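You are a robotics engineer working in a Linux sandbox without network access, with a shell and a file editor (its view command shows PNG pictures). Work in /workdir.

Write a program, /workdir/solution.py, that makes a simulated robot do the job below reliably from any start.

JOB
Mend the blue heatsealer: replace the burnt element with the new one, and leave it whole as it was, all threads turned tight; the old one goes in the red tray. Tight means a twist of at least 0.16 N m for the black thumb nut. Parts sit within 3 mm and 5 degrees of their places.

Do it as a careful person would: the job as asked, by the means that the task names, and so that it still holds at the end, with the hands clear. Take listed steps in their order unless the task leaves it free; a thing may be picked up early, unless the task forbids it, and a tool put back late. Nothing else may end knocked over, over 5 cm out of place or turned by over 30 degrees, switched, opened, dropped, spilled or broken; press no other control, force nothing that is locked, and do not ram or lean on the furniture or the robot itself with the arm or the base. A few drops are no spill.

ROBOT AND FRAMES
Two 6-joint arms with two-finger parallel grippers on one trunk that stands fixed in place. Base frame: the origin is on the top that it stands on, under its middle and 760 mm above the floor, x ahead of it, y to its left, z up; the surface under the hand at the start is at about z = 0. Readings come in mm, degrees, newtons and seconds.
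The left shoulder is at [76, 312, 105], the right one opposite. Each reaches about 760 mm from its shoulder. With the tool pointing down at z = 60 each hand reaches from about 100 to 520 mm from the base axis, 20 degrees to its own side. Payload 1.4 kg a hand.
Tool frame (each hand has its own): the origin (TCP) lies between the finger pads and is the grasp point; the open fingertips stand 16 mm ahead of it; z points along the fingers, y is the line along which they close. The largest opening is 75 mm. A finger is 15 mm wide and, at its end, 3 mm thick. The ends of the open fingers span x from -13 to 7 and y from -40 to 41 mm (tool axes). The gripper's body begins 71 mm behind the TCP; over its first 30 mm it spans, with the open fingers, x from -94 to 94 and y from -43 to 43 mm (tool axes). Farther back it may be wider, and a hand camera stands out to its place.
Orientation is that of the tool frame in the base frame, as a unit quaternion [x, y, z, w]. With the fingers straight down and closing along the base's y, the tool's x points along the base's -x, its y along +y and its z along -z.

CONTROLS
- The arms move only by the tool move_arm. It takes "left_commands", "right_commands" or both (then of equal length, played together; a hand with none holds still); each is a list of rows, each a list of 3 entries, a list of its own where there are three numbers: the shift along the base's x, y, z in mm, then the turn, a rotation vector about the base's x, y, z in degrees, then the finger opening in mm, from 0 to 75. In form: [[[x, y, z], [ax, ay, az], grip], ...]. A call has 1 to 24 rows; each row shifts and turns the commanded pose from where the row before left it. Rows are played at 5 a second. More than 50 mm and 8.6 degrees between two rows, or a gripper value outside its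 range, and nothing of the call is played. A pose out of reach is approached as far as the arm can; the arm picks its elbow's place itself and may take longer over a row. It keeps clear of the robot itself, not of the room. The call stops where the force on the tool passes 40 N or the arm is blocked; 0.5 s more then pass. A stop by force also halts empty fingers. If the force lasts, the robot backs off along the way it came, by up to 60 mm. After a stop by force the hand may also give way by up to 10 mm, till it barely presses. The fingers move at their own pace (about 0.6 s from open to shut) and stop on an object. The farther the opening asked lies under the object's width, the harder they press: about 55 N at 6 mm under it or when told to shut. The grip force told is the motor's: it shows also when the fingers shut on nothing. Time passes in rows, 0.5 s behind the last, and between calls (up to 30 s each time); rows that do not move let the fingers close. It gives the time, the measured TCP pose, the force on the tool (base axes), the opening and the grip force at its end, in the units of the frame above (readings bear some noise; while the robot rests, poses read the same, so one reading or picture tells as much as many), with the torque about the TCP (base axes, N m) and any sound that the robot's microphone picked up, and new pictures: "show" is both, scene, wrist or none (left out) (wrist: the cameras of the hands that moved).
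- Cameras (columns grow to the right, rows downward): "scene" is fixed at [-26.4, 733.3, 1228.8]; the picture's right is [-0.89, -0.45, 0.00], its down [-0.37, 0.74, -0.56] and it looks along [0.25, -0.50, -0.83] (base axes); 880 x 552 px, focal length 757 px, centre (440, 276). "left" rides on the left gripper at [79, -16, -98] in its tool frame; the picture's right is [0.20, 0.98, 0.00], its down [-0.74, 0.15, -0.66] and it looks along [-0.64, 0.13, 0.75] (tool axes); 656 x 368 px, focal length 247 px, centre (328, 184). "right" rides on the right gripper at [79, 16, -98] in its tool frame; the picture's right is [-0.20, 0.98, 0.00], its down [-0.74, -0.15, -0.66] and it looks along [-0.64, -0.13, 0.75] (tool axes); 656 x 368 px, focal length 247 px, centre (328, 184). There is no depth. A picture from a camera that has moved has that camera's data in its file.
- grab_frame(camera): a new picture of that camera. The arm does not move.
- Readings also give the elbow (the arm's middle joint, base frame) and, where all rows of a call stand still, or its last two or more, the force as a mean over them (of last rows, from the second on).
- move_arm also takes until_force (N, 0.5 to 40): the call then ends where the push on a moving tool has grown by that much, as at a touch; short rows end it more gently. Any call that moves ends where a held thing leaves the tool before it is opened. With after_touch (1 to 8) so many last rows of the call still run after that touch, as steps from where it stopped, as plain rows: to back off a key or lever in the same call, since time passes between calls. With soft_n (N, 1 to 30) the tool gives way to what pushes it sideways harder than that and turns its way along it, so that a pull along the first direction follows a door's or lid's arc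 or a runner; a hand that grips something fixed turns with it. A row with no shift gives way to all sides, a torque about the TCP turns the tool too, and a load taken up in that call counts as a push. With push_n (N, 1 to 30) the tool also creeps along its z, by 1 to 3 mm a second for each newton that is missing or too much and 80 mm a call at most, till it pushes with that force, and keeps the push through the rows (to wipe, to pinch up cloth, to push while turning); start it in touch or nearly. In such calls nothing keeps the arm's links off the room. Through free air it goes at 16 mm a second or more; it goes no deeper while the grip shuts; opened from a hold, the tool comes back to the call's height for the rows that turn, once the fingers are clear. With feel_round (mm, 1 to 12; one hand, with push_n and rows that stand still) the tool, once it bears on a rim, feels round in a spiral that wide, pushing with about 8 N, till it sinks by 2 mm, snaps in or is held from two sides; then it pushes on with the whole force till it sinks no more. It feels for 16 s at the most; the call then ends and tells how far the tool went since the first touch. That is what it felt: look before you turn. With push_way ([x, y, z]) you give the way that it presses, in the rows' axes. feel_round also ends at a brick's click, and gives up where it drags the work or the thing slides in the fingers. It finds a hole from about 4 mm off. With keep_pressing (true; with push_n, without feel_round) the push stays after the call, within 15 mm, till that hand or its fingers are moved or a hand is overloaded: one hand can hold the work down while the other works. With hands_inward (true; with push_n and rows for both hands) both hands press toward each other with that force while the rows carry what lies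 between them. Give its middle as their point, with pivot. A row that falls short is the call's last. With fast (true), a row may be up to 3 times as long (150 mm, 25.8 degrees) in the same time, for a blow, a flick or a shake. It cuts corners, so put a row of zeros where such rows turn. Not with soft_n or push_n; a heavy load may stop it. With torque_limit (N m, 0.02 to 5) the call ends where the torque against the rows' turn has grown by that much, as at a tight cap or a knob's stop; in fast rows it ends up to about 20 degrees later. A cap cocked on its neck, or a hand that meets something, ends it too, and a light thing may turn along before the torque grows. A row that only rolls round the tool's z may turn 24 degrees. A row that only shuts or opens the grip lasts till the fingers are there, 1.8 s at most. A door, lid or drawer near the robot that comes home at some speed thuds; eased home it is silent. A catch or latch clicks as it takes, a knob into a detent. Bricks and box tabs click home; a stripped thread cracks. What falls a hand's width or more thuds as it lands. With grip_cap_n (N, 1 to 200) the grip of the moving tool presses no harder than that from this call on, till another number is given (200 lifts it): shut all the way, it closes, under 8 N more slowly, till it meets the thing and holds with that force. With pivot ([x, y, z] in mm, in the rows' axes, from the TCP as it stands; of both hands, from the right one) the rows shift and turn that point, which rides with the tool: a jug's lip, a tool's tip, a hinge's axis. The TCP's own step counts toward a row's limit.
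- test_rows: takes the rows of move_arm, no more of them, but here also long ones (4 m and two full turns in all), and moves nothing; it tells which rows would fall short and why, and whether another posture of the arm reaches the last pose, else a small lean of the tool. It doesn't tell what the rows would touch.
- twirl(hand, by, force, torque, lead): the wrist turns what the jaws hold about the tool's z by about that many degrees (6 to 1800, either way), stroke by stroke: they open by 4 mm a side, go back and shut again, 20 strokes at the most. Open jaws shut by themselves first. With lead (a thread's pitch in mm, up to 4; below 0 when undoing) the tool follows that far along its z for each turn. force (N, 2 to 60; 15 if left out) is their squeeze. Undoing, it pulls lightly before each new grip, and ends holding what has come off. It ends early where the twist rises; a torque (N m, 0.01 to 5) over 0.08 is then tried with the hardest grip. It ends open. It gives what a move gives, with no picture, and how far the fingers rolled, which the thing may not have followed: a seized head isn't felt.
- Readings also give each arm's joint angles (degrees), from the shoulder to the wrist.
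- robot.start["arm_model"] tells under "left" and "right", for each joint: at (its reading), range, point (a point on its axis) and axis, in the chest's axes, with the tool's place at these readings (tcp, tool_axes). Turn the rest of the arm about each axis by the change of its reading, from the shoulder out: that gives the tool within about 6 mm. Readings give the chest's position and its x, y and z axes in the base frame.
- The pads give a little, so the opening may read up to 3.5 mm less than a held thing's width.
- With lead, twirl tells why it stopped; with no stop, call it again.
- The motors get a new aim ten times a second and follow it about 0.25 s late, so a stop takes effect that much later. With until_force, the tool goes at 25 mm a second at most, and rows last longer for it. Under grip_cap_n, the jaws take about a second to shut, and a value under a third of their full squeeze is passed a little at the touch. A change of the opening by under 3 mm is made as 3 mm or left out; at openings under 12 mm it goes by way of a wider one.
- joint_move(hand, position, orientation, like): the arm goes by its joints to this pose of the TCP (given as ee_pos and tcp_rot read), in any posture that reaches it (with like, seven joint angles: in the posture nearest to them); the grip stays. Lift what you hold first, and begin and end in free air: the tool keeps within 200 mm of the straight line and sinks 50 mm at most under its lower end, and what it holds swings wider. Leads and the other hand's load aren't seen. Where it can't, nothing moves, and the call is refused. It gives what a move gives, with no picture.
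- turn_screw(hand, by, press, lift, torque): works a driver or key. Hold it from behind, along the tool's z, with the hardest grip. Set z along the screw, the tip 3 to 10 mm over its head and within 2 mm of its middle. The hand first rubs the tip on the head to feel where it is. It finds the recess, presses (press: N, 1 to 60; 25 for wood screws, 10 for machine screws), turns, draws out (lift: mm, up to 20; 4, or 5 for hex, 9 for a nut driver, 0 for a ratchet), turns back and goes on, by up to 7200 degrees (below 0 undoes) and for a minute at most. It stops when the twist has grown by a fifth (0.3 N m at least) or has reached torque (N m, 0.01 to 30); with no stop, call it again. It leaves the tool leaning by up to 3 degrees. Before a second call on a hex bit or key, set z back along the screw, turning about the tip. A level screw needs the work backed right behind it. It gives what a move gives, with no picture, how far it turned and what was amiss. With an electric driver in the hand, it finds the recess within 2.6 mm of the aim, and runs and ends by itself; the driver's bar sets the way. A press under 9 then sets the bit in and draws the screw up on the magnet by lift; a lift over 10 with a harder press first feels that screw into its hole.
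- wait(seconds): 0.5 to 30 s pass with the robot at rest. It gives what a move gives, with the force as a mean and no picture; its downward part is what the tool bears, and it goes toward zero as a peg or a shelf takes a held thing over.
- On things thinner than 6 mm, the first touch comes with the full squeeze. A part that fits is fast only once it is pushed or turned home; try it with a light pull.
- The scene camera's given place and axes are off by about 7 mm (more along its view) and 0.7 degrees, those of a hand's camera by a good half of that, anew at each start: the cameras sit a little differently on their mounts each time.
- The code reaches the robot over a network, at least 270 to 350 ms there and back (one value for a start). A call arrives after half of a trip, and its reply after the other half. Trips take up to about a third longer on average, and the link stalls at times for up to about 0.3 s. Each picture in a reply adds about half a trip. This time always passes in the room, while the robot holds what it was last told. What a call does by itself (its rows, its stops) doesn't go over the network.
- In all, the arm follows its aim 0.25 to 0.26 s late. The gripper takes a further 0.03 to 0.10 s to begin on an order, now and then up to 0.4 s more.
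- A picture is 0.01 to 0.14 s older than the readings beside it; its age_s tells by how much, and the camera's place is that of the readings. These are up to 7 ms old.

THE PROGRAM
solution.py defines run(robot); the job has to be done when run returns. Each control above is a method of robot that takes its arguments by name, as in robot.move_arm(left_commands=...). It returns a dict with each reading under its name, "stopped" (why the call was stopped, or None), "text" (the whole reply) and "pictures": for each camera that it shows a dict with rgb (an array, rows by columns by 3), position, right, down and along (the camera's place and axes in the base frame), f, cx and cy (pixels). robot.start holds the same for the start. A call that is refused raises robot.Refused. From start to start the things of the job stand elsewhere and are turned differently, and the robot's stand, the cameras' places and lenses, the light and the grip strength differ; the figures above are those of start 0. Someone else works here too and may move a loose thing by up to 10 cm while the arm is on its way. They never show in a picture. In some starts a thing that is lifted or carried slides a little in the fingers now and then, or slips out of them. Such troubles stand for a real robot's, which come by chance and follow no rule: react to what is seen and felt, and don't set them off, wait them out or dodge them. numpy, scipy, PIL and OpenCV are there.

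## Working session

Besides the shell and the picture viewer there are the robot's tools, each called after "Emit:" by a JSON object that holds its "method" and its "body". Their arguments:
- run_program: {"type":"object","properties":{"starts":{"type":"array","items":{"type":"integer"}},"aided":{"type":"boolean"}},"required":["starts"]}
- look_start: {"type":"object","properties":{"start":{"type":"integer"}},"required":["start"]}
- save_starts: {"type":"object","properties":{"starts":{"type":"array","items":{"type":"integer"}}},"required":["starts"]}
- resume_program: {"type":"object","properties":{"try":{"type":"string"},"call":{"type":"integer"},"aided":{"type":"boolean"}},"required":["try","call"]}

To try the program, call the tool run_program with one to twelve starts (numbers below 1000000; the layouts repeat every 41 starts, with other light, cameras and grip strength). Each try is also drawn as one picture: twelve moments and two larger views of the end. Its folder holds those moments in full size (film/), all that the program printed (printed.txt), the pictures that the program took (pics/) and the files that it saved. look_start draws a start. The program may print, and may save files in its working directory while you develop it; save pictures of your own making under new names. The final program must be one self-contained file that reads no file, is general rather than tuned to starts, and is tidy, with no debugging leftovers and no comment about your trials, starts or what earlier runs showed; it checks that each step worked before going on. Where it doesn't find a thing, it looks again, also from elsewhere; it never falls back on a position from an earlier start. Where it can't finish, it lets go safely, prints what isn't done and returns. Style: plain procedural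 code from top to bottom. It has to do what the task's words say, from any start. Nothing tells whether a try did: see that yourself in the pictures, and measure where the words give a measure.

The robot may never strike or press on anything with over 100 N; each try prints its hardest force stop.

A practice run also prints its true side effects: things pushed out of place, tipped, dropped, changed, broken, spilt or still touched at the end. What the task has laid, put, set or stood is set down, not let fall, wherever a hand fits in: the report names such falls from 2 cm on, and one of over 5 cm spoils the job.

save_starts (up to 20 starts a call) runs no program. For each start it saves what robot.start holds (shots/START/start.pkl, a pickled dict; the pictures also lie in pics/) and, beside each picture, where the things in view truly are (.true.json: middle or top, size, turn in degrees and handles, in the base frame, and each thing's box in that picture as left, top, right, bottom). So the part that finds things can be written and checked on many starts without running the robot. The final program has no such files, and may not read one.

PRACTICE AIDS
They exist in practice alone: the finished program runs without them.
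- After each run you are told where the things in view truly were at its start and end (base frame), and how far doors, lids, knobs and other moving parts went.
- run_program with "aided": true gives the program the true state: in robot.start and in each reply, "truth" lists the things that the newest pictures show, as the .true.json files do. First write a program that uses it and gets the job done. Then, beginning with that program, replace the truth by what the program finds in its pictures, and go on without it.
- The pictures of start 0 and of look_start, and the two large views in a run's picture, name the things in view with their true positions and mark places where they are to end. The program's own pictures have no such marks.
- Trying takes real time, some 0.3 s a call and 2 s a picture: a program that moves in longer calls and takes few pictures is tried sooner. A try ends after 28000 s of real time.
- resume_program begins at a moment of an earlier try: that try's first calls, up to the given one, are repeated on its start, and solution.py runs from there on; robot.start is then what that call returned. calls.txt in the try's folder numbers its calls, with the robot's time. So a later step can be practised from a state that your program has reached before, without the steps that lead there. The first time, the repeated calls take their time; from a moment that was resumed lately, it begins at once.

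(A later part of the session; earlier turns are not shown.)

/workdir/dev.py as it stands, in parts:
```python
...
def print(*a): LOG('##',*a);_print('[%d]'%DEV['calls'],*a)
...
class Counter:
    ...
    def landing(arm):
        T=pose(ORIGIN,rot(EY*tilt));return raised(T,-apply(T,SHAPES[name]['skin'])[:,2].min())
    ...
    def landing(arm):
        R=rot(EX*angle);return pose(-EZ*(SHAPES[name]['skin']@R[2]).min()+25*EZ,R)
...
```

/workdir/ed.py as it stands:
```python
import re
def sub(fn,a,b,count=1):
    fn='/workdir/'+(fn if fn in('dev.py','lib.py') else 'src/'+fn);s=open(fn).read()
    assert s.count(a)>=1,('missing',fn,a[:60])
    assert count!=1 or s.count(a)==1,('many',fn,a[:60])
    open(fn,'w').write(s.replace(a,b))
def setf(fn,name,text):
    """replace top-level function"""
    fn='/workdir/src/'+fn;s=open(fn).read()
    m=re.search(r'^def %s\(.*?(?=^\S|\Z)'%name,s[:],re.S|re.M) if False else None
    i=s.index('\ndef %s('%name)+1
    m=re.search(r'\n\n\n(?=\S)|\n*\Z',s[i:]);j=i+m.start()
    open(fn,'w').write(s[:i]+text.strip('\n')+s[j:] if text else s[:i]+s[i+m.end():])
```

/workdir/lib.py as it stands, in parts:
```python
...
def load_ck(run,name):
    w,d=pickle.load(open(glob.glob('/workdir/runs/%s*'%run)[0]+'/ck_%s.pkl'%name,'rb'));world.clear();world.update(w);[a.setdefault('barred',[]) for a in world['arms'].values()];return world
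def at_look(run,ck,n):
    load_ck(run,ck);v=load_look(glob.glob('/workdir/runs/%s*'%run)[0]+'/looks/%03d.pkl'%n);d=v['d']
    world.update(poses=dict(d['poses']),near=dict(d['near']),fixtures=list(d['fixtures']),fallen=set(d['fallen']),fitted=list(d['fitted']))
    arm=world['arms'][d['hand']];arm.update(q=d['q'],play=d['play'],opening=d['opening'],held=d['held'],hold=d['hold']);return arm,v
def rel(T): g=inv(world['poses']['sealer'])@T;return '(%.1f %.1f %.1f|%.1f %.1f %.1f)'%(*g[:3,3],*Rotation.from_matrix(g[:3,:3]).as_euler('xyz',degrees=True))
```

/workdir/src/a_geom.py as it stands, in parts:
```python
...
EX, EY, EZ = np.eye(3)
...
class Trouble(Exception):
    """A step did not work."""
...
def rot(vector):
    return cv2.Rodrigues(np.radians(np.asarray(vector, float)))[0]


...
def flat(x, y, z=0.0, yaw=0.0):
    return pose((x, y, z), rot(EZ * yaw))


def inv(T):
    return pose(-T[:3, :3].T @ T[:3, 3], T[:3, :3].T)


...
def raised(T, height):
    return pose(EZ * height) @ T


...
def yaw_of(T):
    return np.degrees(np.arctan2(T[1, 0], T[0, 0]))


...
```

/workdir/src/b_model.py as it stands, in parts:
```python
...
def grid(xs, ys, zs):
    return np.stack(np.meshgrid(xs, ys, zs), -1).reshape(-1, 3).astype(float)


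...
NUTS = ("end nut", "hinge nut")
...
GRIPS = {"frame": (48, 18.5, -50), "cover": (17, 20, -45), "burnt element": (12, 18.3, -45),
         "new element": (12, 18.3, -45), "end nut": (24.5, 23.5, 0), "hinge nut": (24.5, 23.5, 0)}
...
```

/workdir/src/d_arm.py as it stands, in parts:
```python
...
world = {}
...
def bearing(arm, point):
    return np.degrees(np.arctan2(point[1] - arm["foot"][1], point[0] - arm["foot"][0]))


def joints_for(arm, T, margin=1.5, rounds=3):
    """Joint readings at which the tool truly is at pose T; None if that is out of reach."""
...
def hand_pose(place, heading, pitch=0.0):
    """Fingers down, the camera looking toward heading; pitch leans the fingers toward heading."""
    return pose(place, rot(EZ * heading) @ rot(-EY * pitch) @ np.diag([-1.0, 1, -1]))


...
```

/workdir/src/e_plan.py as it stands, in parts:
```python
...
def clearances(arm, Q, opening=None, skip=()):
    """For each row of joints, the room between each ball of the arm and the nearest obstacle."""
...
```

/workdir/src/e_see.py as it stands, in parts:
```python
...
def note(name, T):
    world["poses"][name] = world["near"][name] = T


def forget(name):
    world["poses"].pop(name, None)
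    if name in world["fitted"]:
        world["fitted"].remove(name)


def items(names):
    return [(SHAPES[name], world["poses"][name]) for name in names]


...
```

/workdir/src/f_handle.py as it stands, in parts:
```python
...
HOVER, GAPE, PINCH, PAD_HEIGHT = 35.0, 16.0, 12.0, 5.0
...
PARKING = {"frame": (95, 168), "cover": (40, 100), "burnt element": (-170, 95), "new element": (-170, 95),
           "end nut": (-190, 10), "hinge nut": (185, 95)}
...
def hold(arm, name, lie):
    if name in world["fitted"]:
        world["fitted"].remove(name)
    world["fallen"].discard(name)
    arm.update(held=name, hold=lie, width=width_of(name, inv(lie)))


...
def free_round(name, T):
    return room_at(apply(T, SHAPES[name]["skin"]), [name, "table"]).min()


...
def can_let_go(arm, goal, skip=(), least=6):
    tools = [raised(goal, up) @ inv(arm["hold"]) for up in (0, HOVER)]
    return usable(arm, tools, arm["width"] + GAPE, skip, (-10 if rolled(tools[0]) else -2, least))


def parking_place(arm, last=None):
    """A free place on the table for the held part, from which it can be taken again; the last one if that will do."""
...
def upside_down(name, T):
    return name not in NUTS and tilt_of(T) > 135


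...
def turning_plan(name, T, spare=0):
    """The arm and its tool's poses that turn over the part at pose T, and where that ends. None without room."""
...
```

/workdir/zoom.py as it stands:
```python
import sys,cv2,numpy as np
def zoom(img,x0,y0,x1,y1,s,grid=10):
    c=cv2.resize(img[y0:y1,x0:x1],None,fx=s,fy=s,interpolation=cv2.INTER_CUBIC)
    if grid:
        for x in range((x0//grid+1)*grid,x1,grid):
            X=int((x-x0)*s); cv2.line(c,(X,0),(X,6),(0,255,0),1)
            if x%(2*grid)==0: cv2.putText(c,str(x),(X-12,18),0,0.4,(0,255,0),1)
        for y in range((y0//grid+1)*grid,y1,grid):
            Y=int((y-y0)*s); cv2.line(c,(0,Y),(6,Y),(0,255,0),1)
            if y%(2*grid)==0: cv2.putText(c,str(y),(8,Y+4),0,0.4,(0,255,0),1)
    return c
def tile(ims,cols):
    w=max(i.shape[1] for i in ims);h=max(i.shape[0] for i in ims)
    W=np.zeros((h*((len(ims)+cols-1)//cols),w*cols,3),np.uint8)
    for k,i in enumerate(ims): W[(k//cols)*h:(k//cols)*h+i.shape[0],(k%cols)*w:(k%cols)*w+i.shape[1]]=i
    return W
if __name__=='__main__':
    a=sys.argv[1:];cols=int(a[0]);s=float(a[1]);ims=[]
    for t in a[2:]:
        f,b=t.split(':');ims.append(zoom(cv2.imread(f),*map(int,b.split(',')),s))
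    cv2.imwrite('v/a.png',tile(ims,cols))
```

Emit:
{"method": "run_program", "body": {"starts": [205,206,207,208,209,210,211,212,213,214,215,216], "aided": true}}

```text
start 205: the program ran to its end; ended at 1106 s after 615 calls; force stops 0; side effects: none; picture: runs/045_start205/film.png
truly, at the start (base frame, mm): element middle [260.0, -130.0, 18.0], turned -90.0 degrees; brown element cover middle [400.0, 38.0, 65.0], turned -90.0 degrees; clamp frame middle [400.0, 38.0, 68.0], turned -90.0 degrees; black thumb nut middle [400.0, 152.0, 73.0], turned -90.0 degrees; black thumb nut middle [400.0, -76.0, 73.0], turned -90.0 degrees; burnt element middle [400.0, 38.0, 64.0], turned -90.0 degrees; scrap tray top [440.0, -270.0, 4.0], turned 0.0 degrees; red tray middle [440.0, -270.0, 11.0], turned 0.0 degrees; blue heatsealer middle [394.0, 154.0, 167.0], turned -90.0 degrees; filled white mailer middle [427.0, 841.0, 23.0], turned 90.0 degrees
truly, at the end (base frame, mm): element middle [400.0, 39.0, 64.0], turned -90.0 degrees; brown element cover middle [401.0, 39.0, 65.0], turned -90.0 degrees; clamp frame middle [400.0, 38.0, 68.0], turned -90.0 degrees; black thumb nut middle [400.0, 152.0, 73.0], turned -61.0 degrees; black thumb nut middle [400.0, -76.0, 73.0], turned 23.0 degrees; burnt element middle [439.0, -271.0, 8.0], turned 180.0 degrees; scrap tray top [440.0, -270.0, 4.0], turned 0.0 degrees; red tray middle [440.0, -270.0, 11.0], turned 0.0 degrees; filled white mailer middle [427.0, 841.0, 23.0], turned 90.0 degrees; blue heatsealer middle [394.0, 153.0, 167.0], turned -90.0 degrees
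[487] the end nut is tight at a reading of 0.39 N m
[614] the hinge nut is tight at a reading of 0.39 N m
[615] ALL DONE

start 206: the program ran to its end; ended at 1155 s after 623 calls; force stops 0; side effects: none; picture: runs/045_start206/film.png
truly, at the start (base frame, mm): element middle [260.0, -130.0, 18.0], turned -90.0 degrees; brown element cover middle [400.0, 38.0, 65.0], turned -90.0 degrees; clamp frame middle [400.0, 38.0, 68.0], turned -90.0 degrees; black thumb nut middle [400.0, 152.0, 73.0], turned -90.0 degrees; black thumb nut middle [400.0, -76.0, 73.0], turned -90.0 degrees; burnt element middle [400.0, 38.0, 64.0], turned -90.0 degrees; scrap tray top [440.0, -270.0, 4.0], turned 0.0 degrees; red tray middle [440.0, -270.0, 11.0], turned 0.0 degrees; leaflet middle [594.0, 18.0, 133.0], turned -94.0 degrees; blue heatsealer middle [394.0, 154.0, 167.0], turned -90.0 degrees; filled white mailer middle [427.0, 841.0, 23.0], turned 90.0 degrees
truly, at the end (base frame, mm): element middle [400.0, 38.0, 64.0], turned -90.0 degrees; brown element cover middle [400.0, 38.0, 65.0], turned -90.0 degrees; clamp frame middle [400.0, 38.0, 68.0], turned -90.0 degrees; black thumb nut middle [400.0, 152.0, 73.0], turned -65.0 degrees; black thumb nut middle [401.0, -76.0, 73.0], turned -158.0 degrees; burnt element middle [442.0, -269.0, 8.0], turned 180.0 degrees; scrap tray top [440.0, -270.0, 4.0], turned 0.0 degrees; red tray middle [440.0, -270.0, 11.0], turned 0.0 degrees; filled white mailer middle [427.0, 841.0, 23.0], turned 90.0 degrees; blue heatsealer middle [394.0, 153.0, 167.0], turned -90.0 degrees
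[495] the end nut is tight at a reading of 0.35 N m
[621] the hinge nut is tight at a reading of 0.34 N m
[623] ALL DONE

start 207: the program ran to its end; ended at 1135 s after 626 calls; force stops 0; side effects: none; picture: runs/045_start207/film.png
truly, at the start (base frame, mm): element middle [260.0, -130.0, 18.0], turned -90.0 degrees; brown element cover middle [400.0, 38.0, 65.0], turned -90.0 degrees; clamp frame middle [400.0, 38.0, 68.0], turned -90.0 degrees; black thumb nut middle [400.0, 152.0, 73.0], turned -90.0 degrees; black thumb nut middle [400.0, -76.0, 73.0], turned -90.0 degrees; burnt element middle [400.0, 38.0, 64.0], turned -90.0 degrees; scrap tray top [440.0, -270.0, 4.0], turned 0.0 degrees; red tray middle [440.0, -270.0, 11.0], turned 0.0 degrees; leaflet middle [594.0, 11.0, 133.0], turned -82.0 degrees; blue heatsealer middle [394.0, 154.0, 167.0], turned -90.0 degrees; filled white mailer middle [427.0, 841.0, 23.0], turned 90.0 degrees
truly, at the end (base frame, mm): element middle [401.0, 38.0, 64.0], turned -90.0 degrees; brown element cover middle [400.0, 37.0, 65.0], turned -90.0 degrees; clamp frame middle [400.0, 38.0, 68.0], turned -90.0 degrees; black thumb nut middle [400.0, 152.0, 73.0], turned -158.0 degrees; black thumb nut middle [400.0, -76.0, 73.0], turned -146.0 degrees; burnt element middle [440.0, -273.0, 8.0], turned -179.0 degrees; scrap tray top [441.0, -273.0, 4.0], turned 0.0 degrees; red tray middle [441.0, -273.0, 11.0], turned 0.0 degrees; filled white mailer middle [427.0, 841.0, 23.0], turned 90.0 degrees; blue heatsealer middle [394.0, 153.0, 167.0], turned -90.0 degrees
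[499] the end nut is tight at a reading of 0.36 N m
[624] the hinge nut is tight at a reading of 0.38 N m
[626] ALL DONE

start 208: the program ran to its end; ended at 1137 s after 609 calls; force stops 0; side effects: none; picture: runs/045_start208/film.png
truly, at the start (base frame, mm): element middle [260.0, -130.0, 18.0], turned -90.0 degrees; brown element cover middle [400.0, 38.0, 65.0], turned -90.0 degrees; clamp frame middle [400.0, 38.0, 68.0], turned -90.0 degrees; black thumb nut middle [400.0, 152.0, 73.0], turned -90.0 degrees; black thumb nut middle [400.0, -76.0, 73.0], turned -90.0 degrees; burnt element middle [400.0, 38.0, 64.0], turned -90.0 degrees; scrap tray top [440.0, -270.0, 4.0], turned 0.0 degrees; red tray middle [440.0, -270.0, 11.0], turned 0.0 degrees; blue heatsealer middle [394.0, 154.0, 167.0], turned -90.0 degrees; leaflet middle [687.0, 21.0, 133.0], turned -87.0 degrees; filled white mailer middle [427.0, 841.0, 23.0], turned 90.0 degrees
truly, at the end (base frame, mm): element middle [401.0, 38.0, 64.0], turned -90.0 degrees; brown element cover middle [401.0, 37.0, 65.0], turned -90.0 degrees; clamp frame middle [399.0, 37.0, 68.0], turned -90.0 degrees; black thumb nut middle [400.0, 152.0, 73.0], turned -63.0 degrees; black thumb nut middle [400.0, -76.0, 73.0], turned -131.0 degrees; burnt element middle [440.0, -271.0, 8.0], turned 180.0 degrees; scrap tray top [440.0, -270.0, 4.0], turned 0.0 degrees; red tray middle [440.0, -270.0, 11.0], turned 0.0 degrees; filled white mailer middle [427.0, 841.0, 23.0], turned 90.0 degrees; blue heatsealer middle [394.0, 153.0, 167.0], turned -90.0 degrees
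[485] the end nut is tight at a reading of 0.37 N m
[607] the hinge nut is tight at a reading of 0.36 N m
[609] ALL DONE

start 209: the program ran to its end; ended at 1117 s after 602 calls; force stops 0; side effects: none; picture: runs/045_start209/film.png
truly, at the start (base frame, mm): element middle [260.0, -80.0, 18.0], turned -90.0 degrees; brown element cover middle [400.0, 88.0, 65.0], turned -90.0 degrees; clamp frame middle [400.0, 88.0, 68.0], turned -90.0 degrees; black thumb nut middle [400.0, 202.0, 73.0], turned -90.0 degrees; black thumb nut middle [400.0, -26.0, 73.0], turned -90.0 degrees; burnt element middle [400.0, 88.0, 64.0], turned -90.0 degrees; scrap tray top [440.0, -220.0, 4.0], turned 0.0 degrees; blue heatsealer middle [394.0, 204.0, 167.0], turned -90.0 degrees; red tray middle [440.0, -220.0, 11.0], turned 0.0 degrees; leaflet middle [732.0, 31.0, 133.0], turned -102.0 degrees
truly, at the end (base frame, mm): element middle [401.0, 88.0, 64.0], turned -90.0 degrees; brown element cover middle [401.0, 88.0, 65.0], turned -90.0 degrees; clamp frame middle [401.0, 87.0, 68.0], turned -90.0 degrees; black thumb nut middle [400.0, 202.0, 73.0], turned -149.0 degrees; black thumb nut middle [400.0, -26.0, 73.0], turned -134.0 degrees; burnt element middle [442.0, -221.0, 8.0], turned -180.0 degrees; scrap tray top [440.0, -221.0, 4.0], turned 0.0 degrees; red tray middle [440.0, -221.0, 11.0], turned 0.0 degrees; blue heatsealer middle [394.0, 203.0, 167.0], turned -90.0 degrees
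[489] the end nut is tight at a reading of 0.35 N m
[601] the hinge nut is tight at a reading of 0.34 N m
[602] ALL DONE

start 210: the program ran to its end; ended at 1201 s after 668 calls; force stops 0; side effects: none; picture: runs/045_start210/film.png
truly, at the start (base frame, mm): element middle [260.0, -130.0, 18.0], turned -90.0 degrees; brown element cover middle [400.0, 38.0, 65.0], turned -90.0 degrees; clamp frame middle [400.0, 38.0, 68.0], turned -90.0 degrees; black thumb nut middle [400.0, 152.0, 73.0], turned -90.0 degrees; black thumb nut middle [400.0, -76.0, 73.0], turned -90.0 degrees; burnt element middle [400.0, 38.0, 64.0], turned -90.0 degrees; scrap tray top [440.0, -270.0, 4.0], turned 0.0 degrees; red tray middle [440.0, -270.0, 11.0], turned 0.0 degrees; blue heatsealer middle [394.0, 154.0, 167.0], turned -90.0 degrees; leaflet middle [722.0, -49.0, 133.0], turned -98.0 degrees; filled white mailer middle [427.0, 841.0, 23.0], turned 90.0 degrees
truly, at the end (base frame, mm): element middle [400.0, 38.0, 64.0], turned -90.0 degrees; brown element cover middle [400.0, 39.0, 65.0], turned -90.0 degrees; clamp frame middle [400.0, 38.0, 68.0], turned -90.0 degrees; black thumb nut middle [400.0, 152.0, 73.0], turned -62.0 degrees; black thumb nut middle [400.0, -76.0, 73.0], turned -81.0 degrees; burnt element middle [440.0, -274.0, 8.0], turned -179.0 degrees; scrap tray top [440.0, -275.0, 4.0], turned 1.0 degrees; red tray middle [440.0, -275.0, 11.0], turned 1.0 degrees; filled white mailer middle [427.0, 841.0, 23.0], turned 90.0 degrees; blue heatsealer middle [394.0, 153.0, 167.0], turned -90.0 degrees
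[539] the end nut is tight at a reading of 0.40 N m
[666] the hinge nut is tight at a reading of 0.35 N m
[668] ALL DONE

start 211: the program ran to its end; ended at 576 s after 282 calls; force stops 0; side effects: element cover is still touched; picture: runs/045_start211/film.png
truly, at the start (base frame, mm): element middle [210.0, -130.0, 18.0], turned -90.0 degrees; brown element cover middle [350.0, 38.0, 65.0], turned -90.0 degrees; clamp frame middle [350.0, 38.0, 68.0], turned -90.0 degrees; black thumb nut middle [350.0, 152.0, 73.0], turned -90.0 degrees; black thumb nut middle [350.0, -76.0, 73.0], turned -90.0 degrees; burnt element middle [350.0, 38.0, 64.0], turned -90.0 degrees; scrap tray top [390.0, -270.0, 4.0], turned 0.0 degrees; blue heatsealer middle [344.0, 154.0, 167.0], turned -90.0 degrees; red tray middle [390.0, -270.0, 11.0], turned 0.0 degrees; leaflet middle [554.0, 16.0, 133.0], turned -91.0 degrees; bead basin middle [726.0, 406.0, 36.0], turned -84.0 degrees
truly, at the end (base frame, mm): element middle [210.0, -130.0, 18.0], turned -90.0 degrees; brown element cover middle [351.0, 42.0, 72.0], turned -90.0 degrees; clamp frame middle [182.0, 134.0, 6.0], turned -90.0 degrees; black thumb nut middle [267.0, 163.0, 8.0], turned -144.0 degrees; black thumb nut middle [341.0, -152.0, 8.0], turned -10.0 degrees; burnt element middle [351.0, 38.0, 64.0], turned -90.0 degrees; blue heatsealer middle [344.0, 153.0, 167.0], turned -90.0 degrees; leaflet middle [554.0, 16.0, 133.0], turned -91.0 degrees; red tray middle [390.0, -270.0, 11.0], turned 0.0 degrees; filled white mailer middle [377.0, 841.0, 23.0], turned 90.0 degrees
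[138] trouble: the hinge nut slipped out of the fingers
[186] trouble: there is no free place for the cover
[186] trouble: there is no free place for the cover
[201] trouble: there is no free place for the cover
[201] trouble: there is no free place for the cover
[217] trouble: there is no free place for the cover
[217] trouble: there is no free place for the cover
[229] trouble: there is no free place for the cover
[229] trouble: there is no free place for the cover
[241] trouble: there is no free place for the cover
[241] trouble: there is no free place for the cover
[253] trouble: there is no free place for the cover
[253] trouble: there is no free place for the cover
[267] trouble: there is no free place for the cover
[267] trouble: there is no free place for the cover
[282] trouble: there is no free place for the cover
[282] NOT DONE 4

start 212: the program ran to its end; ended at 1072 s after 569 calls; force stops 0; side effects: none; picture: runs/045_start212/film.png
truly, at the start (base frame, mm): element middle [260.0, -130.0, 18.0], turned -90.0 degrees; brown element cover middle [400.0, 38.0, 65.0], turned -90.0 degrees; clamp frame middle [400.0, 38.0, 68.0], turned -90.0 degrees; black thumb nut middle [400.0, 152.0, 73.0], turned -90.0 degrees; black thumb nut middle [400.0, -76.0, 73.0], turned -90.0 degrees; burnt element middle [400.0, 38.0, 64.0], turned -90.0 degrees; scrap tray top [440.0, -270.0, 4.0], turned 0.0 degrees; red tray middle [440.0, -270.0, 11.0], turned 0.0 degrees; blue heatsealer middle [394.0, 154.0, 167.0], turned -90.0 degrees; leaflet middle [642.0, 30.0, 133.0], turned -94.0 degrees; filled white mailer middle [427.0, 841.0, 23.0], turned 90.0 degrees
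truly, at the end (base frame, mm): element middle [400.0, 38.0, 64.0], turned -90.0 degrees; brown element cover middle [400.0, 39.0, 65.0], turned -90.0 degrees; clamp frame middle [401.0, 38.0, 68.0], turned -90.0 degrees; black thumb nut middle [400.0, 152.0, 73.0], turned -67.0 degrees; black thumb nut middle [400.0, -76.0, 73.0], turned -160.0 degrees; burnt element middle [440.0, -271.0, 8.0], turned -180.0 degrees; scrap tray top [440.0, -270.0, 4.0], turned 0.0 degrees; red tray middle [440.0, -270.0, 11.0], turned 0.0 degrees; filled white mailer middle [427.0, 841.0, 23.0], turned 90.0 degrees; blue heatsealer middle [394.0, 153.0, 167.0], turned -90.0 degrees
[457] the end nut is tight at a reading of 0.36 N m
[567] the hinge nut is tight at a reading of 0.35 N m
[569] ALL DONE

start 213: the program ran to its end; ended at 1109 s after 570 calls; force stops 0; side effects: none; picture: runs/045_start213/film.png
truly, at the start (base frame, mm): element middle [210.0, -230.0, 18.0], turned -90.0 degrees; brown element cover middle [350.0, -62.0, 65.0], turned -90.0 degrees; clamp frame middle [350.0, -62.0, 68.0], turned -90.0 degrees; black thumb nut middle [350.0, 52.0, 73.0], turned -90.0 degrees; black thumb nut middle [350.0, -176.0, 73.0], turned -90.0 degrees; burnt element middle [350.0, -62.0, 64.0], turned -90.0 degrees; scrap tray top [390.0, -370.0, 4.0], turned 0.0 degrees; red tray middle [390.0, -370.0, 11.0], turned 0.0 degrees; leaflet middle [542.0, -80.0, 133.0], turned -97.0 degrees; blue heatsealer middle [344.0, 54.0, 167.0], turned -90.0 degrees; bead basin middle [726.0, 306.0, 36.0], turned -84.0 degrees; bag of mixed beads middle [726.0, 306.0, 20.0], turned 90.0 degrees; bag of mixed beads middle [737.0, 324.0, 55.0], turned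 140.0 degrees; black flask lid middle [722.0, 472.0, 155.0], turned 90.0 degrees; cream flask middle [722.0, 472.0, 73.0], turned 90.0 degrees; filled white mailer middle [377.0, 741.0, 23.0], turned 90.0 degrees
truly, at the end (base frame, mm): element middle [350.0, -62.0, 64.0], turned -90.0 degrees; brown element cover middle [349.0, -62.0, 65.0], turned -90.0 degrees; clamp frame middle [350.0, -62.0, 68.0], turned -90.0 degrees; black thumb nut middle [350.0, 52.0, 73.0], turned -77.0 degrees; black thumb nut middle [350.0, -176.0, 73.0], turned -37.0 degrees; burnt element middle [391.0, -371.0, 8.0], turned 180.0 degrees; scrap tray top [390.0, -370.0, 4.0], turned 0.0 degrees; red tray middle [390.0, -370.0, 11.0], turned 0.0 degrees; filled white mailer middle [377.0, 741.0, 23.0], turned 90.0 degrees; leaflet middle [542.0, -80.0, 133.0], turned -97.0 degrees; blue heatsealer middle [344.0, 53.0, 167.0], turned -90.0 degrees
[446] the end nut is tight at a reading of 0.40 N m
[568] the hinge nut is tight at a reading of 0.37 N m
[570] ALL DONE

start 214: the program ran to its end; ended at 1231 s after 630 calls; force stops 0; side effects: none; picture: runs/045_start214/film.png
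truly, at the start (base frame, mm): element middle [210.0, -230.0, 18.0], turned -90.0 degrees; brown element cover middle [350.0, -62.0, 65.0], turned -90.0 degrees; clamp frame middle [350.0, -62.0, 68.0], turned -90.0 degrees; black thumb nut middle [350.0, 52.0, 73.0], turned -90.0 degrees; black thumb nut middle [350.0, -176.0, 73.0], turned -90.0 degrees; burnt element middle [350.0, -62.0, 64.0], turned -90.0 degrees; scrap tray top [390.0, -370.0, 4.0], turned 0.0 degrees; red tray middle [390.0, -370.0, 11.0], turned 0.0 degrees; leaflet middle [647.0, -144.0, 133.0], turned -93.0 degrees; blue heatsealer middle [344.0, 54.0, 167.0], turned -90.0 degrees; bead basin middle [726.0, 306.0, 36.0], turned -84.0 degrees; bag of mixed beads middle [726.0, 306.0, 20.0], turned 90.0 degrees; bag of mixed beads middle [737.0, 324.0, 55.0], turned 140.0 degrees; cream flask middle [722.0, 472.0, 73.0], turned 90.0 degrees; filled white mailer middle [377.0, 741.0, 23.0], turned 90.0 degrees
truly, at the end (base frame, mm): element middle [351.0, -62.0, 64.0], turned -90.0 degrees; brown element cover middle [350.0, -62.0, 65.0], turned -90.0 degrees; clamp frame middle [350.0, -62.0, 68.0], turned -90.0 degrees; black thumb nut middle [350.0, 52.0, 73.0], turned -72.0 degrees; black thumb nut middle [350.0, -176.0, 73.0], turned -31.0 degrees; burnt element middle [390.0, -372.0, 8.0], turned 180.0 degrees; scrap tray top [390.0, -370.0, 4.0], turned 0.0 degrees; red tray middle [390.0, -370.0, 11.0], turned 0.0 degrees; filled white mailer middle [377.0, 741.0, 23.0], turned 90.0 degrees; blue heatsealer middle [344.0, 53.0, 167.0], turned -90.0 degrees; leaflet middle [647.0, -144.0, 133.0], turned -93.0 degrees
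[146] trouble: the hinge nut slipped out of the fingers
[229] trouble: the new element slipped out of the fingers
[483] the end nut is tight at a reading of 0.35 N m
[628] the hinge nut is tight at a reading of 0.35 N m
[630] ALL DONE

start 215: the program ran to its end; ended at 1078 s after 571 calls; force stops 0; side effects: none; picture: runs/045_start215/film.png
truly, at the start (base frame, mm): element middle [260.0, -130.0, 18.0], turned -90.0 degrees; brown element cover middle [400.0, 38.0, 65.0], turned -90.0 degrees; clamp frame middle [400.0, 38.0, 68.0], turned -90.0 degrees; black thumb nut middle [400.0, 152.0, 73.0], turned -90.0 degrees; black thumb nut middle [400.0, -76.0, 73.0], turned -90.0 degrees; burnt element middle [400.0, 38.0, 64.0], turned -90.0 degrees; scrap tray top [440.0, -270.0, 4.0], turned 0.0 degrees; red tray middle [440.0, -270.0, 11.0], turned 0.0 degrees; blue heatsealer middle [394.0, 154.0, 167.0], turned -90.0 degrees; leaflet middle [727.0, -52.0, 133.0], turned -103.0 degrees; filled white mailer middle [427.0, 841.0, 23.0], turned 90.0 degrees
truly, at the end (base frame, mm): element middle [401.0, 38.0, 64.0], turned -90.0 degrees; brown element cover middle [401.0, 38.0, 65.0], turned -90.0 degrees; clamp frame middle [401.0, 39.0, 68.0], turned -90.0 degrees; black thumb nut middle [400.0, 152.0, 73.0], turned -64.0 degrees; black thumb nut middle [400.0, -76.0, 73.0], turned -110.0 degrees; burnt element middle [439.0, -270.0, 8.0], turned -180.0 degrees; scrap tray top [440.0, -270.0, 4.0], turned 0.0 degrees; red tray middle [440.0, -270.0, 11.0], turned 0.0 degrees; filled white mailer middle [427.0, 841.0, 23.0], turned 90.0 degrees; blue heatsealer middle [394.0, 153.0, 167.0], turned -90.0 degrees
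[465] the end nut is tight at a reading of 0.35 N m
[569] the hinge nut is tight at a reading of 0.35 N m
[571] ALL DONE

start 216: the program ran to its end; ended at 1180 s after 627 calls; force stops 0; side effects: none; picture: runs/045_start216/film.png
truly, at the start (base frame, mm): element middle [260.0, -130.0, 18.0], turned -90.0 degrees; brown element cover middle [400.0, 38.0, 65.0], turned -90.0 degrees; clamp frame middle [400.0, 38.0, 68.0], turned -90.0 degrees; black thumb nut middle [400.0, -76.0, 73.0], turned -90.0 degrees; scrap tray top [440.0, -270.0, 4.0], turned 0.0 degrees; red tray middle [440.0, -270.0, 11.0], turned 0.0 degrees; blue heatsealer middle [394.0, 154.0, 167.0], turned -90.0 degrees; leaflet middle [684.0, 20.0, 133.0], turned -77.0 degrees; filled white mailer middle [427.0, 841.0, 23.0], turned 90.0 degrees
truly, at the end (base frame, mm): element middle [400.0, 39.0, 64.0], turned -90.0 degrees; brown element cover middle [401.0, 38.0, 65.0], turned -90.0 degrees; clamp frame middle [399.0, 37.0, 68.0], turned -90.0 degrees; black thumb nut middle [400.0, 152.0, 73.0], turned -62.0 degrees; black thumb nut middle [400.0, -76.0, 73.0], turned -43.0 degrees; burnt element middle [442.0, -270.0, 8.0], turned 180.0 degrees; scrap tray top [440.0, -270.0, 4.0], turned 0.0 degrees; red tray middle [440.0, -270.0, 11.0], turned 0.0 degrees; blue heatsealer middle [394.0, 154.0, 167.0], turned -90.0 degrees; filled white mailer middle [427.0, 841.0, 23.0], turned 90.0 degrees
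[321] trouble: the frame slipped out of the fingers
[499] the end nut is tight at a reading of 0.36 N m
[626] the hinge nut is tight at a reading of 0.39 N m
[627] ALL DONE
```

```bash
cd /workdir && grep -vE "creep|look |swing" runs/045_start211/log.txt | sed -n 18,62p | cut -c1-200; ls runs/045_start211/looks | tail -1
```

```text
[75|175] ===== take the hinge nut off
[76|179]   plan 4
[78|184]   mount left [-3.8  7.4  2.5  0.3  0.1 -0.2] 0.98 / start (array([-3.7,  7.2,  2.4,  0.2,  0.2, -0.2]), np.float64(0.82))
[83|194]   span -65 45
[85|198]     check hinge nut True 0.88 n52 (113.9 0.2 65.0|0.2 0.0 -0.0) [([350.0, 152.0, 73.0], -90.0, 0), ([341.0, -152.0, 8.0], -10.0, 0)]
[136|318]     held hinge nut 0.98 n40 (113.9 0.7 88.0|0.3 0.1 -44.8) slid [-0.3  0.4 -0.6  0.1  0.  -0. ] [([349.0, 152.0, 96.0], -50.0, 1), ([341.0, -152.0, 8.0], -10.0, 0)]
[138|326]    <stopped in row 4 (left hand): the held thing left the tool; the commanded pose is now the measured one>
[138|326] ## trouble: the hinge nut slipped out of the fingers
[140|329]   plan 4
[142|333]     SEARCH hinge nut (125.0 83.2 0.4|-0.0 0.0 143.7) [([267.0, 163.0, 8.0], -144.0, 0), ([341.0, -152.0, 8.0], -10.0, 0)] {4s cpu}
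[144|341]     SEARCH hinge nut (124.4 82.8 0.2|-0.0 -0.0 160.8) [([267.0, 163.0, 8.0], -144.0, 0), ([341.0, -152.0, 8.0], -10.0, 0)] {4s cpu}
[144|341]   grip hinge nut x -1 pitch 10 at (124.4 82.8 0.2|-0.0 0.0 -120.7)
[146|349]     check hinge nut True 0.77 n45 (125.0 83.5 0.4|0.0 0.2 -120.8) [([267.0, 163.0, 8.0], -144.0, 0), ([341.0, -152.0, 8.0], -10.0, 0)]
[146|349] ===== take the frame off
[146|349]   plan 4
[148|359]   grip frame x -50 pitch 20 at (0.0 0.0 62.0|0.0 0.0 0.0)
[150|364]     check frame True 0.97 n273 (0.3 -0.0 61.6|-0.1 -0.2 0.0) [([350.0, 38.0, 68.0], -90.0, 0)]
[152|367]     check frame True 0.93 n235 (0.2 0.0 61.6|-0.1 -0.1 0.0) [([350.0, 38.0, 68.0], -90.0, 0)]
[166|384]     held frame 0.94 n254 (0.0 -0.4 82.4|-0.2 0.2 -0.2) slid [-0.7 -0.5  0.  -0.6 -0.   0.1] [([350.0, 38.0, 89.0], -90.0, 0)]
[166|384]   took frame opening 47.1 {16 calls}
[168|392]   carried to (95.0 168.0 0.0|0.0 0.0 0.0) at (92.7 167.6 8.2|0.2 0.9 -0.3) {2 calls}
[169|393]     held frame 0.93 n253 (92.3 167.9 7.9|0.3 1.1 -0.3) slid [ 0.  -0.  -0.1 -0.  -0.   0. ] [([182.0, 130.0, 14.0], -90.0, 1)]
[174|401]     check frame True 0.97 n285 (95.6 168.2 -0.3|0.1 -0.0 0.0) [([182.0, 134.0, 6.0], -90.0, 0)]
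[174|401]   released {3 calls}
[174|401] ===== take the cover off
[174|401]   grip cover x -45 pitch 20 at (0.0 0.0 60.0|0.0 0.0 0.0)
[174|401]   plan 4
[176|407]     check cover True 0.95 n168 (0.3 -0.0 59.9|0.3 -0.1 0.0) [([350.0, 38.0, 65.0], -90.0, 0)]
[178|409]     check cover True 0.91 n154 (0.3 -0.0 60.0|0.1 -0.1 -0.0) [([350.0, 38.0, 65.0], -90.0, 0)]
[186|420]     held cover 0.84 n84 (0.6 -0.5 81.3|0.6 -0.1 -0.1) slid [-0.8 -0.5  1.4  0.3 -0.  -0.2] [([351.0, 39.0, 86.0], -90.0, 0)]
[186|420]   took cover opening 16.3 {10 calls}
[186|420] ## trouble: there is no free place for the cover
[186|420] ## trouble: there is no free place for the cover
[190|430]     check cover True 0.83 n129 (-1.3 0.1 63.5|1.0 1.1 0.3) [([351.0, 40.0, 65.0], -90.0, 0)]
[190|430]   released {3 calls}
[190|430]   grip cover x -45 pitch 20 at (-1.3 0.1 63.5|1.0 1.1 0.3)
[192|433]     side cover (1.7 -0.3 60.6|0.8 0.2 0.2)
[192|433]     check cover True 0.95 n163 (2.5 -0.4 59.9|0.4 -0.0 0.2) [([351.0, 40.0, 65.0], -90.0, 0)]
[194|436]     check cover True 0.92 n150 (2.4 -0.2 60.2|0.4 -0.1 0.3) [([351.0, 40.0, 65.0], -90.0, 0)]
[201|445]     held cover 0.84 n84 (2.3 -1.0 68.0|0.3 -0.1 0.2) slid [-1.  -0.4  1.   0.2 -0.  -0.1] [([351.0, 40.0, 73.0], -90.0, 0)]
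[201|445]   took cover opening 16.3 {9 calls}
[201|445] ## trouble: there is no free place for the cover
[201|445] ## trouble: there is no free place for the cover
[205|454]     check cover True 0.98 n174 (3.2 -0.9 67.5|0.4 0.0 -0.9) [([351.0, 41.0, 73.0], -91.0, 0)]
[205|454]   released {3 calls}
062.pkl
```

View /workdir/runs/045_start211/film.png

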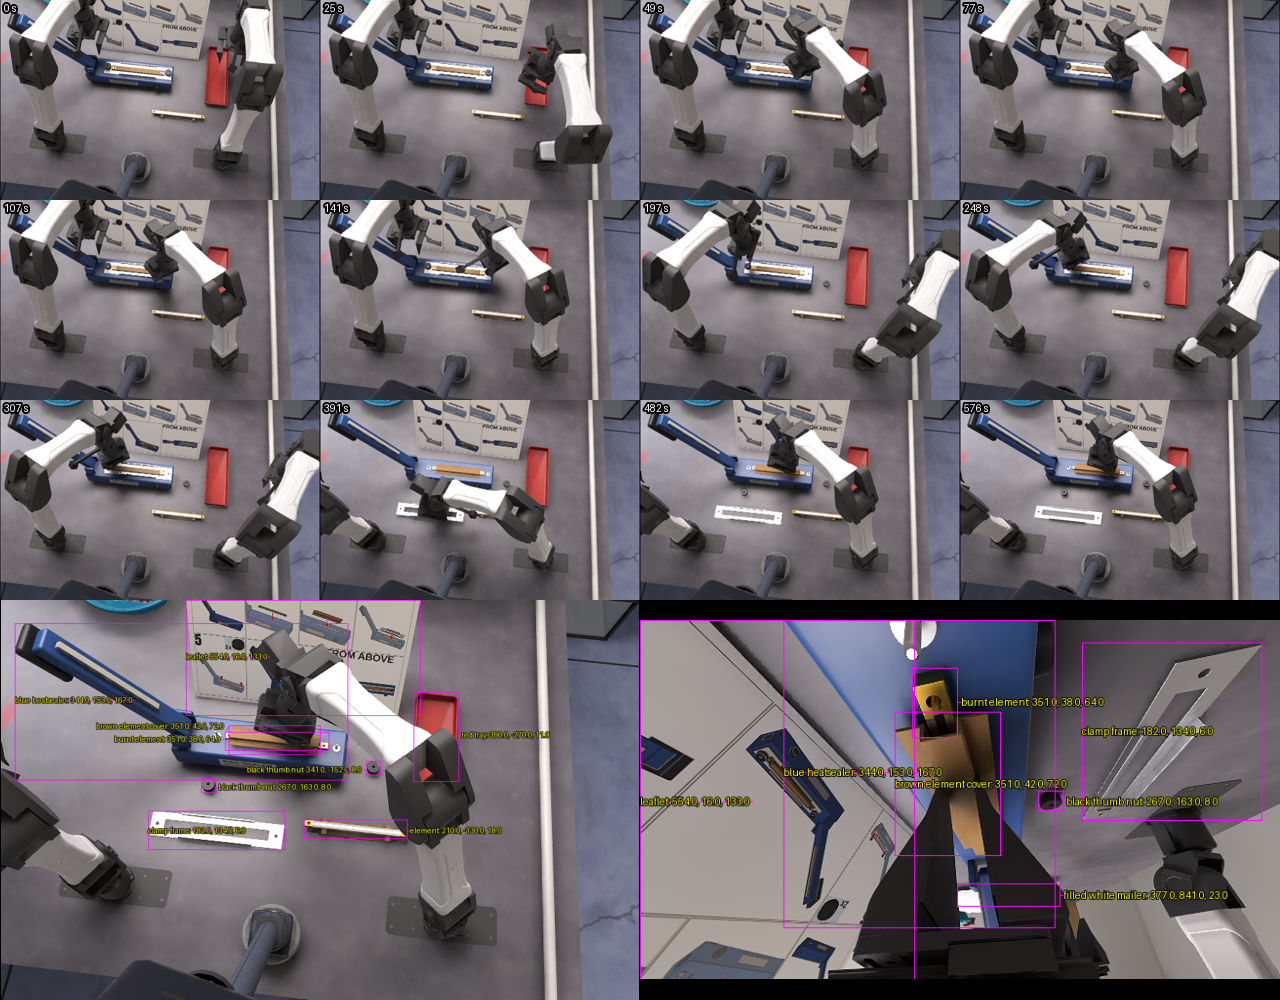

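```bash
cd /workdir && grep -n "look " runs/045_start211/log.txt | sed -n 30,42p | cut -c1-60 | tr '\n' ';'; cat > t56.py <<'EOF'
from lib import *
import lib,time
for n in range(30,45):
    arm,v=at_look('045_start211','4',n)
    if arm['held']=='cover': break
print(n,{k:rel(T) for k,T in world['poses'].items()})
name='cover';S=world['poses']['sealer']
t=time.time()
for turn in (0,-15,15,-30,30,-60,-90):
    out=[]
    for x,y,_ in grid(range(-400,301,15),range(50,261,10),[0]):
        goal=S@flat(x,y,0,turn)@landing(arm)
        f=free_round(name,goal)
        if f>10:
            if can_let_go(arm,goal,least=6): out.append((int(x),int(y),int(f),int(can_let_go(arm,goal,least=11))))
    print(turn,len(out),out[:40],round(time.time()-t))
EOF
python t56.py
```

```text
128:[146|349] == checkpoint 3 call 146 look 26;132:[150|364]   look 27 sealer sp 2.4 [-0.3  0.4  0.3  0.2  ;134:[152|367]   look 28 sealer sp 1.8 [-0.2 -0.  -0.1 -0.1  ;136:[166|384]   look 29 sealer sp 1.9 [ 0.3 -0.4  1.2 -0.2 -;140:[169|393]   look 30 sealer sp 2.9 [ 0.3  1.6 -0.9  0.2 -;142:[174|401]   look 31 sealer sp 2.2 [ 0.5 -0.  -0.6  0.1 -;145:[174|401] == checkpoint 4 call 174 look 31;149:[176|407]   look 32 sealer sp 2.0 [-0.3  0.3 -0.1  0.1  ;151:[178|409]   look 33 sealer sp 1.8 [ 0.1 -0.2  0.1  0.1 -;153:[186|420]   look 34 sealer sp 1.9 [ 0.1 -0.1  0.1  0.1 -;158:[190|430]   look 35 sealer sp 1.9 [0.  0.2 0.1 0.  0.2 0;162:[192|433]   look 36 sealer sp 1.8 [ 0.1 -0.1  0.2  0.   ;165:[194|436]   look 37 sealer sp 1.7 [ 0.1  0.3 -0.4 -0.2 -;34 {'burnt element': '(0.0 0.0 60.0|0.0 0.0 0.0)', 'cover': '(1.3 -0.0 80.0|0.3 -0.1 0.1)', 'frame': '(95.6 168.2 -0.3|0.1 -0.0 0.0)', 'end nut': '(-190.1 9.4 0.0|0.2 -0.0 -59.7)', 'sealer': '(0.0 0.0 0.0|0.0 0.0 0.0)', 'new element': '(-167.9 140.0 14.0|-0.2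 -0.1 0.1)', 'tray': '(-309.2 -41.6 0.0|0.0 0.0 90.1)', 'hinge nut': '(125.0 83.5 0.4|0.0 0.2 -120.8)'}
0 5 [(-160, 80, 12, 1), (-145, 80, 12, 1), (-130, 80, 12, 1), (-115, 80, 12, 1), (-100, 230, 17, 0)] 2
-15 1 [(-370, 140, 15, 1)] 3
15 22 [(-145, 70, 12, 1), (-190, 210, 16, 0), (-175, 210, 16, 1), (-160, 210, 16, 1), (-145, 210, 16, 1), (-130, 210, 16, 1), (-115, 210, 16, 1), (-100, 210, 15, 1), (-85, 210, 11, 1), (-115, 220, 26, 0), (-100, 220, 24, 1), (-85, 220, 20, 1), (-70, 220, 17, 1), (-55, 220, 13, 1), (-40, 220, 10, 1), (-100, 230, 18, 1), (-85, 230, 18, 1), (-70, 230, 18, 1), (-55, 230, 22, 1), (-40, 230, 19, 1), (-25, 230, 15, 1), (-10, 230, 11, 1)] 5
-30 1 [(-130, 230, 17, 0)] 6
30 1 [(-25, 230, 10, 1)] 7
-60 0 [] 8
-90 0 [] 9
```

```bash
cd /workdir && cat > t57.py <<'EOF'
from lib import *
import lib,time
arm,v=at_look('045_start211','4',34)
name='cover';S=world['poses']['sealer']
for x,y in((5,90),(5,95),(10,95),(12,100),(-20,85),(-60,85),(-100,85),(-130,85),(40,100),(0,230),(-170,200),(-170,185)):
    goal=S@flat(x,y,0,0)@landing(arm)
    tools=[raised(goal,up)@inv(arm['hold']) for up in(0,HOVER)]
    Q=[joints_for(arm,T,3) for T in tools]
    if any(q is None for q in Q): print(x,y,'no ik',[None if (q:=joints_for(arm,T,-30)) is None else q.round() for T in tools]);continue
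    r=clearances(arm,np.array(Q),arm['width']+GAPE)
    print(x,y,round(free_round(name,goal)),r[:,:20].min().round(),r[:,20:].min().round(),20+r[:,20:].min(0).argmin())
print(arm['range'])
EOF
python t57.py
```

```text
5 90 17 -4.0 31.0 26
5 95 12 1.0 33.0 26
10 95 12 1.0 33.0 26
12 100 7 3.0 36.0 26
-20 85 16 -8.0 29.0 26
-60 85 16 -9.0 28.0 26
-100 85 16 -3.0 40.0 26
-130 85 16 2.0 48.0 23
40 100 -6 3.0 36.0 26
0 230 18 -3.0 9.0 44
-170 200 19 4.0 -19.0 34
-170 185 12 -9.0 -3.0 34
[[-148.  173.]
 [ -88.  118.]
 [   2.  175.]
 [ -88.   88.]
 [   2.  178.]
 [-118.  118.]]
```

```bash
cd /workdir && python - <<'EOF'
from ed import *
setf('f_handle.py','parking_place','''def parking_place(arm, last=None):
    """A free place on the table for the held part, roomy if it can be; the last one if that will do."""
    name, sealer, lie = arm["held"], world["poses"]["sealer"], landing(arm)
    if last is not None and free_round(name, last) > 7 and can_let_go(arm, raised(last, 2)):
        x, y, _ = (last @ inv(arm["hold"]))[:3, 1]
        return flat(*last[:2, 3], 0, np.degrees(np.arctan2(-x, y))) @ lie
    for room, step, swerves in ((20, 10, [0]), (10, 5, [0, 15, -15])):
        for shift in sorted(grid(range(-450, 301, 15), range(-90, 151, step), [0]), key=np.linalg.norm):
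            T = sealer @ flat(*PARKING[name] + shift[:2])
            ahead = bearing(arm, T[:3, 3]) - yaw_of(T) + np.array([0, -30, 30, -60, 60])
            turns = ahead if name in NUTS else swerves + [-90] * bool(T[1, 3] < arm["foot"][1])
            for goal in (T @ flat(0, 0, 0, turn) @ lie for turn in turns):
                if free_round(name, goal) > room and can_let_go(arm, goal, least=1 + room / 2):
                    if not upside_down(name, goal) or turning_plan(name, goal, 4):
                        return goal
    raise Trouble("there is no free place for the %s" % name)
''')
EOF
cat > t58.py <<'EOF'
from lib import *
import lib,time
rng=np.random.default_rng(int(sys.argv[1]))
for run in sys.argv[2:]:
  for k in range(14):
    load_ck(run,'3');S=world['poses']['sealer'];arm=world['arms']['right'];L=world['arms']['left']
    h=55;L['q']=joints_for(L,hand_pose(L['foot']*(1,1,0)+rot(EZ*h)@(260,0,150),h,10))
    while True:
        T=S@flat(rng.uniform(-20,200),rng.uniform(55,200))
        if free_round('hinge nut',T)>15: note('hinge nut',T);break
    out=[]
    for name in('frame','cover'):
        g=hand_pose((GRIPS[name][2],0,GRIPS[name][1]),0,20);hold(arm,name,inv(g));arm['opening']=arm['width'];t=time.time()
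        try: G=parking_place(arm);note(name,G);out.append(rel(G)[:-1].split('|')[0]+' %.0f) r%.0f %.0fs'%(yaw_of(inv(S)@G),free_round(name,G),time.time()-t))
        except Trouble as e: out.append('FAIL %.0fs'%(time.time()-t));forget(name)
    print(run,rel(T).split('|')[0],out,flush=True)
EOF
(python t58.py 1 045_start211 045_start213 > o1.txt & python t58.py 2 045_start205 033_start33 045_start209 > o2.txt; wait); cat o1.txt o2.txt
```

```text
045_start211 (92.6 192.8 0.0 ['(95.0 128.0 0.0 0) r29 0s', '(-35.0 200.0 0.0 0) r27 0s']
045_start211 (11.7 192.6 0.0 ['(95.0 128.0 0.0 0) r28 0s', '(-395.0 20.0 0.0 -90) r24 2s']
045_start211 (48.6 116.4 0.0 ['(5.0 198.0 0.0 0) r21 0s', '(175.0 100.0 0.0 0) r30 0s']
045_start211 (162.1 114.3 0.0 ['(5.0 198.0 0.0 0) r21 0s', '(40.0 100.0 0.0 0) r25 0s']
045_start211 (145.8 133.0 0.0 ['(5.0 198.0 0.0 0) r21 0s', '(40.0 80.0 0.0 0) r20 0s']
045_start211 (52.5 169.3 0.0 ['(95.0 108.0 0.0 0) r25 0s', '(-65.0 200.0 0.0 0) r21 0s']
045_start211 (46.7 120.8 0.0 ['(5.0 198.0 0.0 0) r21 0s', '(175.0 100.0 0.0 0) r32 0s']
045_start211 (9.5 113.5 0.0 ['(170.0 158.0 0.0 0) r23 0s', '(130.0 90.0 0.0 0) r24 0s']
045_start211 (24.8 93.0 0.0 ['(95.0 168.0 0.0 0) r26 0s', '(145.0 100.0 0.0 0) r24 0s']
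045_start211 (145.1 95.7 0.0 ['(95.0 168.0 0.0 0) r26 0s', '(-395.0 20.0 0.0 -90) r24 2s']
045_start211 (86.7 197.2 0.0 ['(95.0 138.0 0.0 0) r23 0s', '(-35.0 210.0 0.0 0) r25 0s']
045_start211 (191.6 160.1 0.0 ['(95.0 98.0 0.0 0) r26 0s', '(40.0 170.0 0.0 0) r24 0s']
045_start211 (99.1 95.1 0.0 ['(95.0 168.0 0.0 0) r26 0s', '(-395.0 20.0 0.0 -90) r24 2s']
045_start211 (15.3 195.6 0.0 ['(95.0 138.0 0.0 0) r21 0s', '(-395.0 20.0 0.0 -90) r24 2s']
045_start213 (93.5 71.8 0.0 ['(95.0 168.0 0.0 -0) r36 0s', '(220.0 100.0 0.0 -0) r24 0s']
045_start213 (117.2 167.6 0.0 ['(95.0 108.0 0.0 -0) r23 0s', '(-380.0 190.0 0.0 -90) r20 2s']
045_start213 (114.9 188.0 0.0 ['(95.0 128.0 0.0 -0) r24 0s', '(-380.0 190.0 0.0 -90) r20 1s']
045_start213 (-11.3 131.6 0.0 ['(95.0 188.0 0.0 -0) r20 0s', '(100.0 80.0 0.0 -0) r20 0s']
045_start213 (121.1 178.6 0.0 ['(95.0 118.0 0.0 -0) r24 0s', '(-380.0 190.0 0.0 -90) r20 1s']
045_start213 (110.4 92.7 0.0 ['(95.0 168.0 0.0 -0) r36 0s', '(235.0 100.0 0.0 -0) r24 0s']
045_start213 (164.8 128.9 0.0 ['(95.0 188.0 0.0 -0) r23 0s', '(40.0 100.0 0.0 -0) r25 0s']
045_start213 (92.4 164.2 0.0 ['(95.0 98.0 0.0 -0) r30 0s', '(-380.0 190.0 0.0 -90) r20 2s']
045_start213 (12.5 173.8 0.0 ['(95.0 108.0 0.0 -0) r30 0s', '(130.0 180.0 0.0 -0) r21 0s']
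045_start213 (130.3 169.1 0.0 ['(95.0 108.0 0.0 -0) r25 0s', '(-380.0 190.0 0.0 -90) r20 2s']
045_start213 (22.2 171.3 0.0 ['(95.0 108.0 0.0 -0) r27 0s', '(145.0 180.0 0.0 -0) r27 0s']
045_start213 (168.1 179.9 0.0 ['(95.0 118.0 0.0 -0) r26 0s', '(40.0 190.0 0.0 -0) r28 0s']
045_start213 (172.8 123.4 0.0 ['(95.0 188.0 0.0 -0) r28 0s', '(40.0 100.0 0.0 -0) r25 0s']
045_start213 (122.1 159.4 0.0 ['(95.0 98.0 0.0 -0) r25 0s', '(-380.0 190.0 0.0 -90) r20 2s']
045_start205 (37.6 98.3 0.0 ['(95.0 168.0 0.0 -0) r33 0s', '(160.0 100.0 0.0 -0) r24 0s']
045_start205 (159.1 68.3 0.0 ['(95.0 168.0 0.0 -0) r36 0s', '(40.0 100.0 0.0 -0) r23 0s']
045_start205 (112.0 160.6 0.0 ['(50.0 218.0 0.0 -0) r21 0s', '(40.0 100.0 0.0 -0) r25 0s']
045_start205 (40.5 150.3 0.0 ['(95.0 208.0 0.0 -0) r21 0s', '(40.0 90.0 0.0 -0) r28 0s']
045_start205 (103.7 76.8 0.0 ['(95.0 168.0 0.0 -0) r36 0s', '(40.0 240.0 0.0 -0) r28 0s']
045_start205 (75.2 152.0 0.0 ['(50.0 218.0 0.0 -0) r23 0s', '(40.0 90.0 0.0 -0) r29 0s']
045_start205 (73.0 146.8 0.0 ['(95.0 208.0 0.0 -0) r25 0s', '(40.0 90.0 0.0 -0) r25 0s']
045_start205 (192.8 154.0 0.0 ['(35.0 198.0 0.0 -0) r20 0s', '(40.0 100.0 0.0 -0) r25 0s']
045_start205 (66.2 82.2 0.0 ['(95.0 168.0 0.0 -0) r36 0s', '(40.0 240.0 0.0 -0) r28 0s']
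045_start205 (56.1 129.1 0.0 ['(95.0 188.0 0.0 -0) r23 0s', '(175.0 100.0 0.0 -0) r23 0s']
045_start205 (176.1 167.5 0.0 ['(95.0 108.0 0.0 -0) r23 0s', '(40.0 180.0 0.0 -0) r25 0s']
045_start205 (50.0 189.0 0.0 ['(95.0 128.0 0.0 -0) r25 0s', '(40.0 250.0 0.0 -0) r29 0s']
045_start205 (83.6 155.6 0.0 ['(50.0 218.0 0.0 -0) r23 0s', '(40.0 100.0 0.0 -0) r23 0s']
045_start205 (3.6 70.2 0.0 ['(95.0 168.0 0.0 -0) r36 0s', '(130.0 100.0 0.0 -0) r24 0s']Traceback (most recent call last):
  File "/workdir/t58.py", line 6, in <module>
    load_ck(run,'3');S=world['poses']['sealer'];arm=world['arms']['right'];L=world['arms']['left']
    ~~~~~~~^^^^^^^^^
  File "/workdir/lib.py", line 34, in load_ck
    w,d=pickle.load(open(glob.glob('/workdir/runs/%s*'%run)[0]+'/ck_%s.pkl'%name,'rb'));world.clear();world.update(w);[a.setdefault('barred',[]) for a in world['arms'].values()];return world
                         ~~~~~~~~~~~~~~~~~~~~~~~~~~~~~~~~~~^^^
IndexError: list index out of range
```

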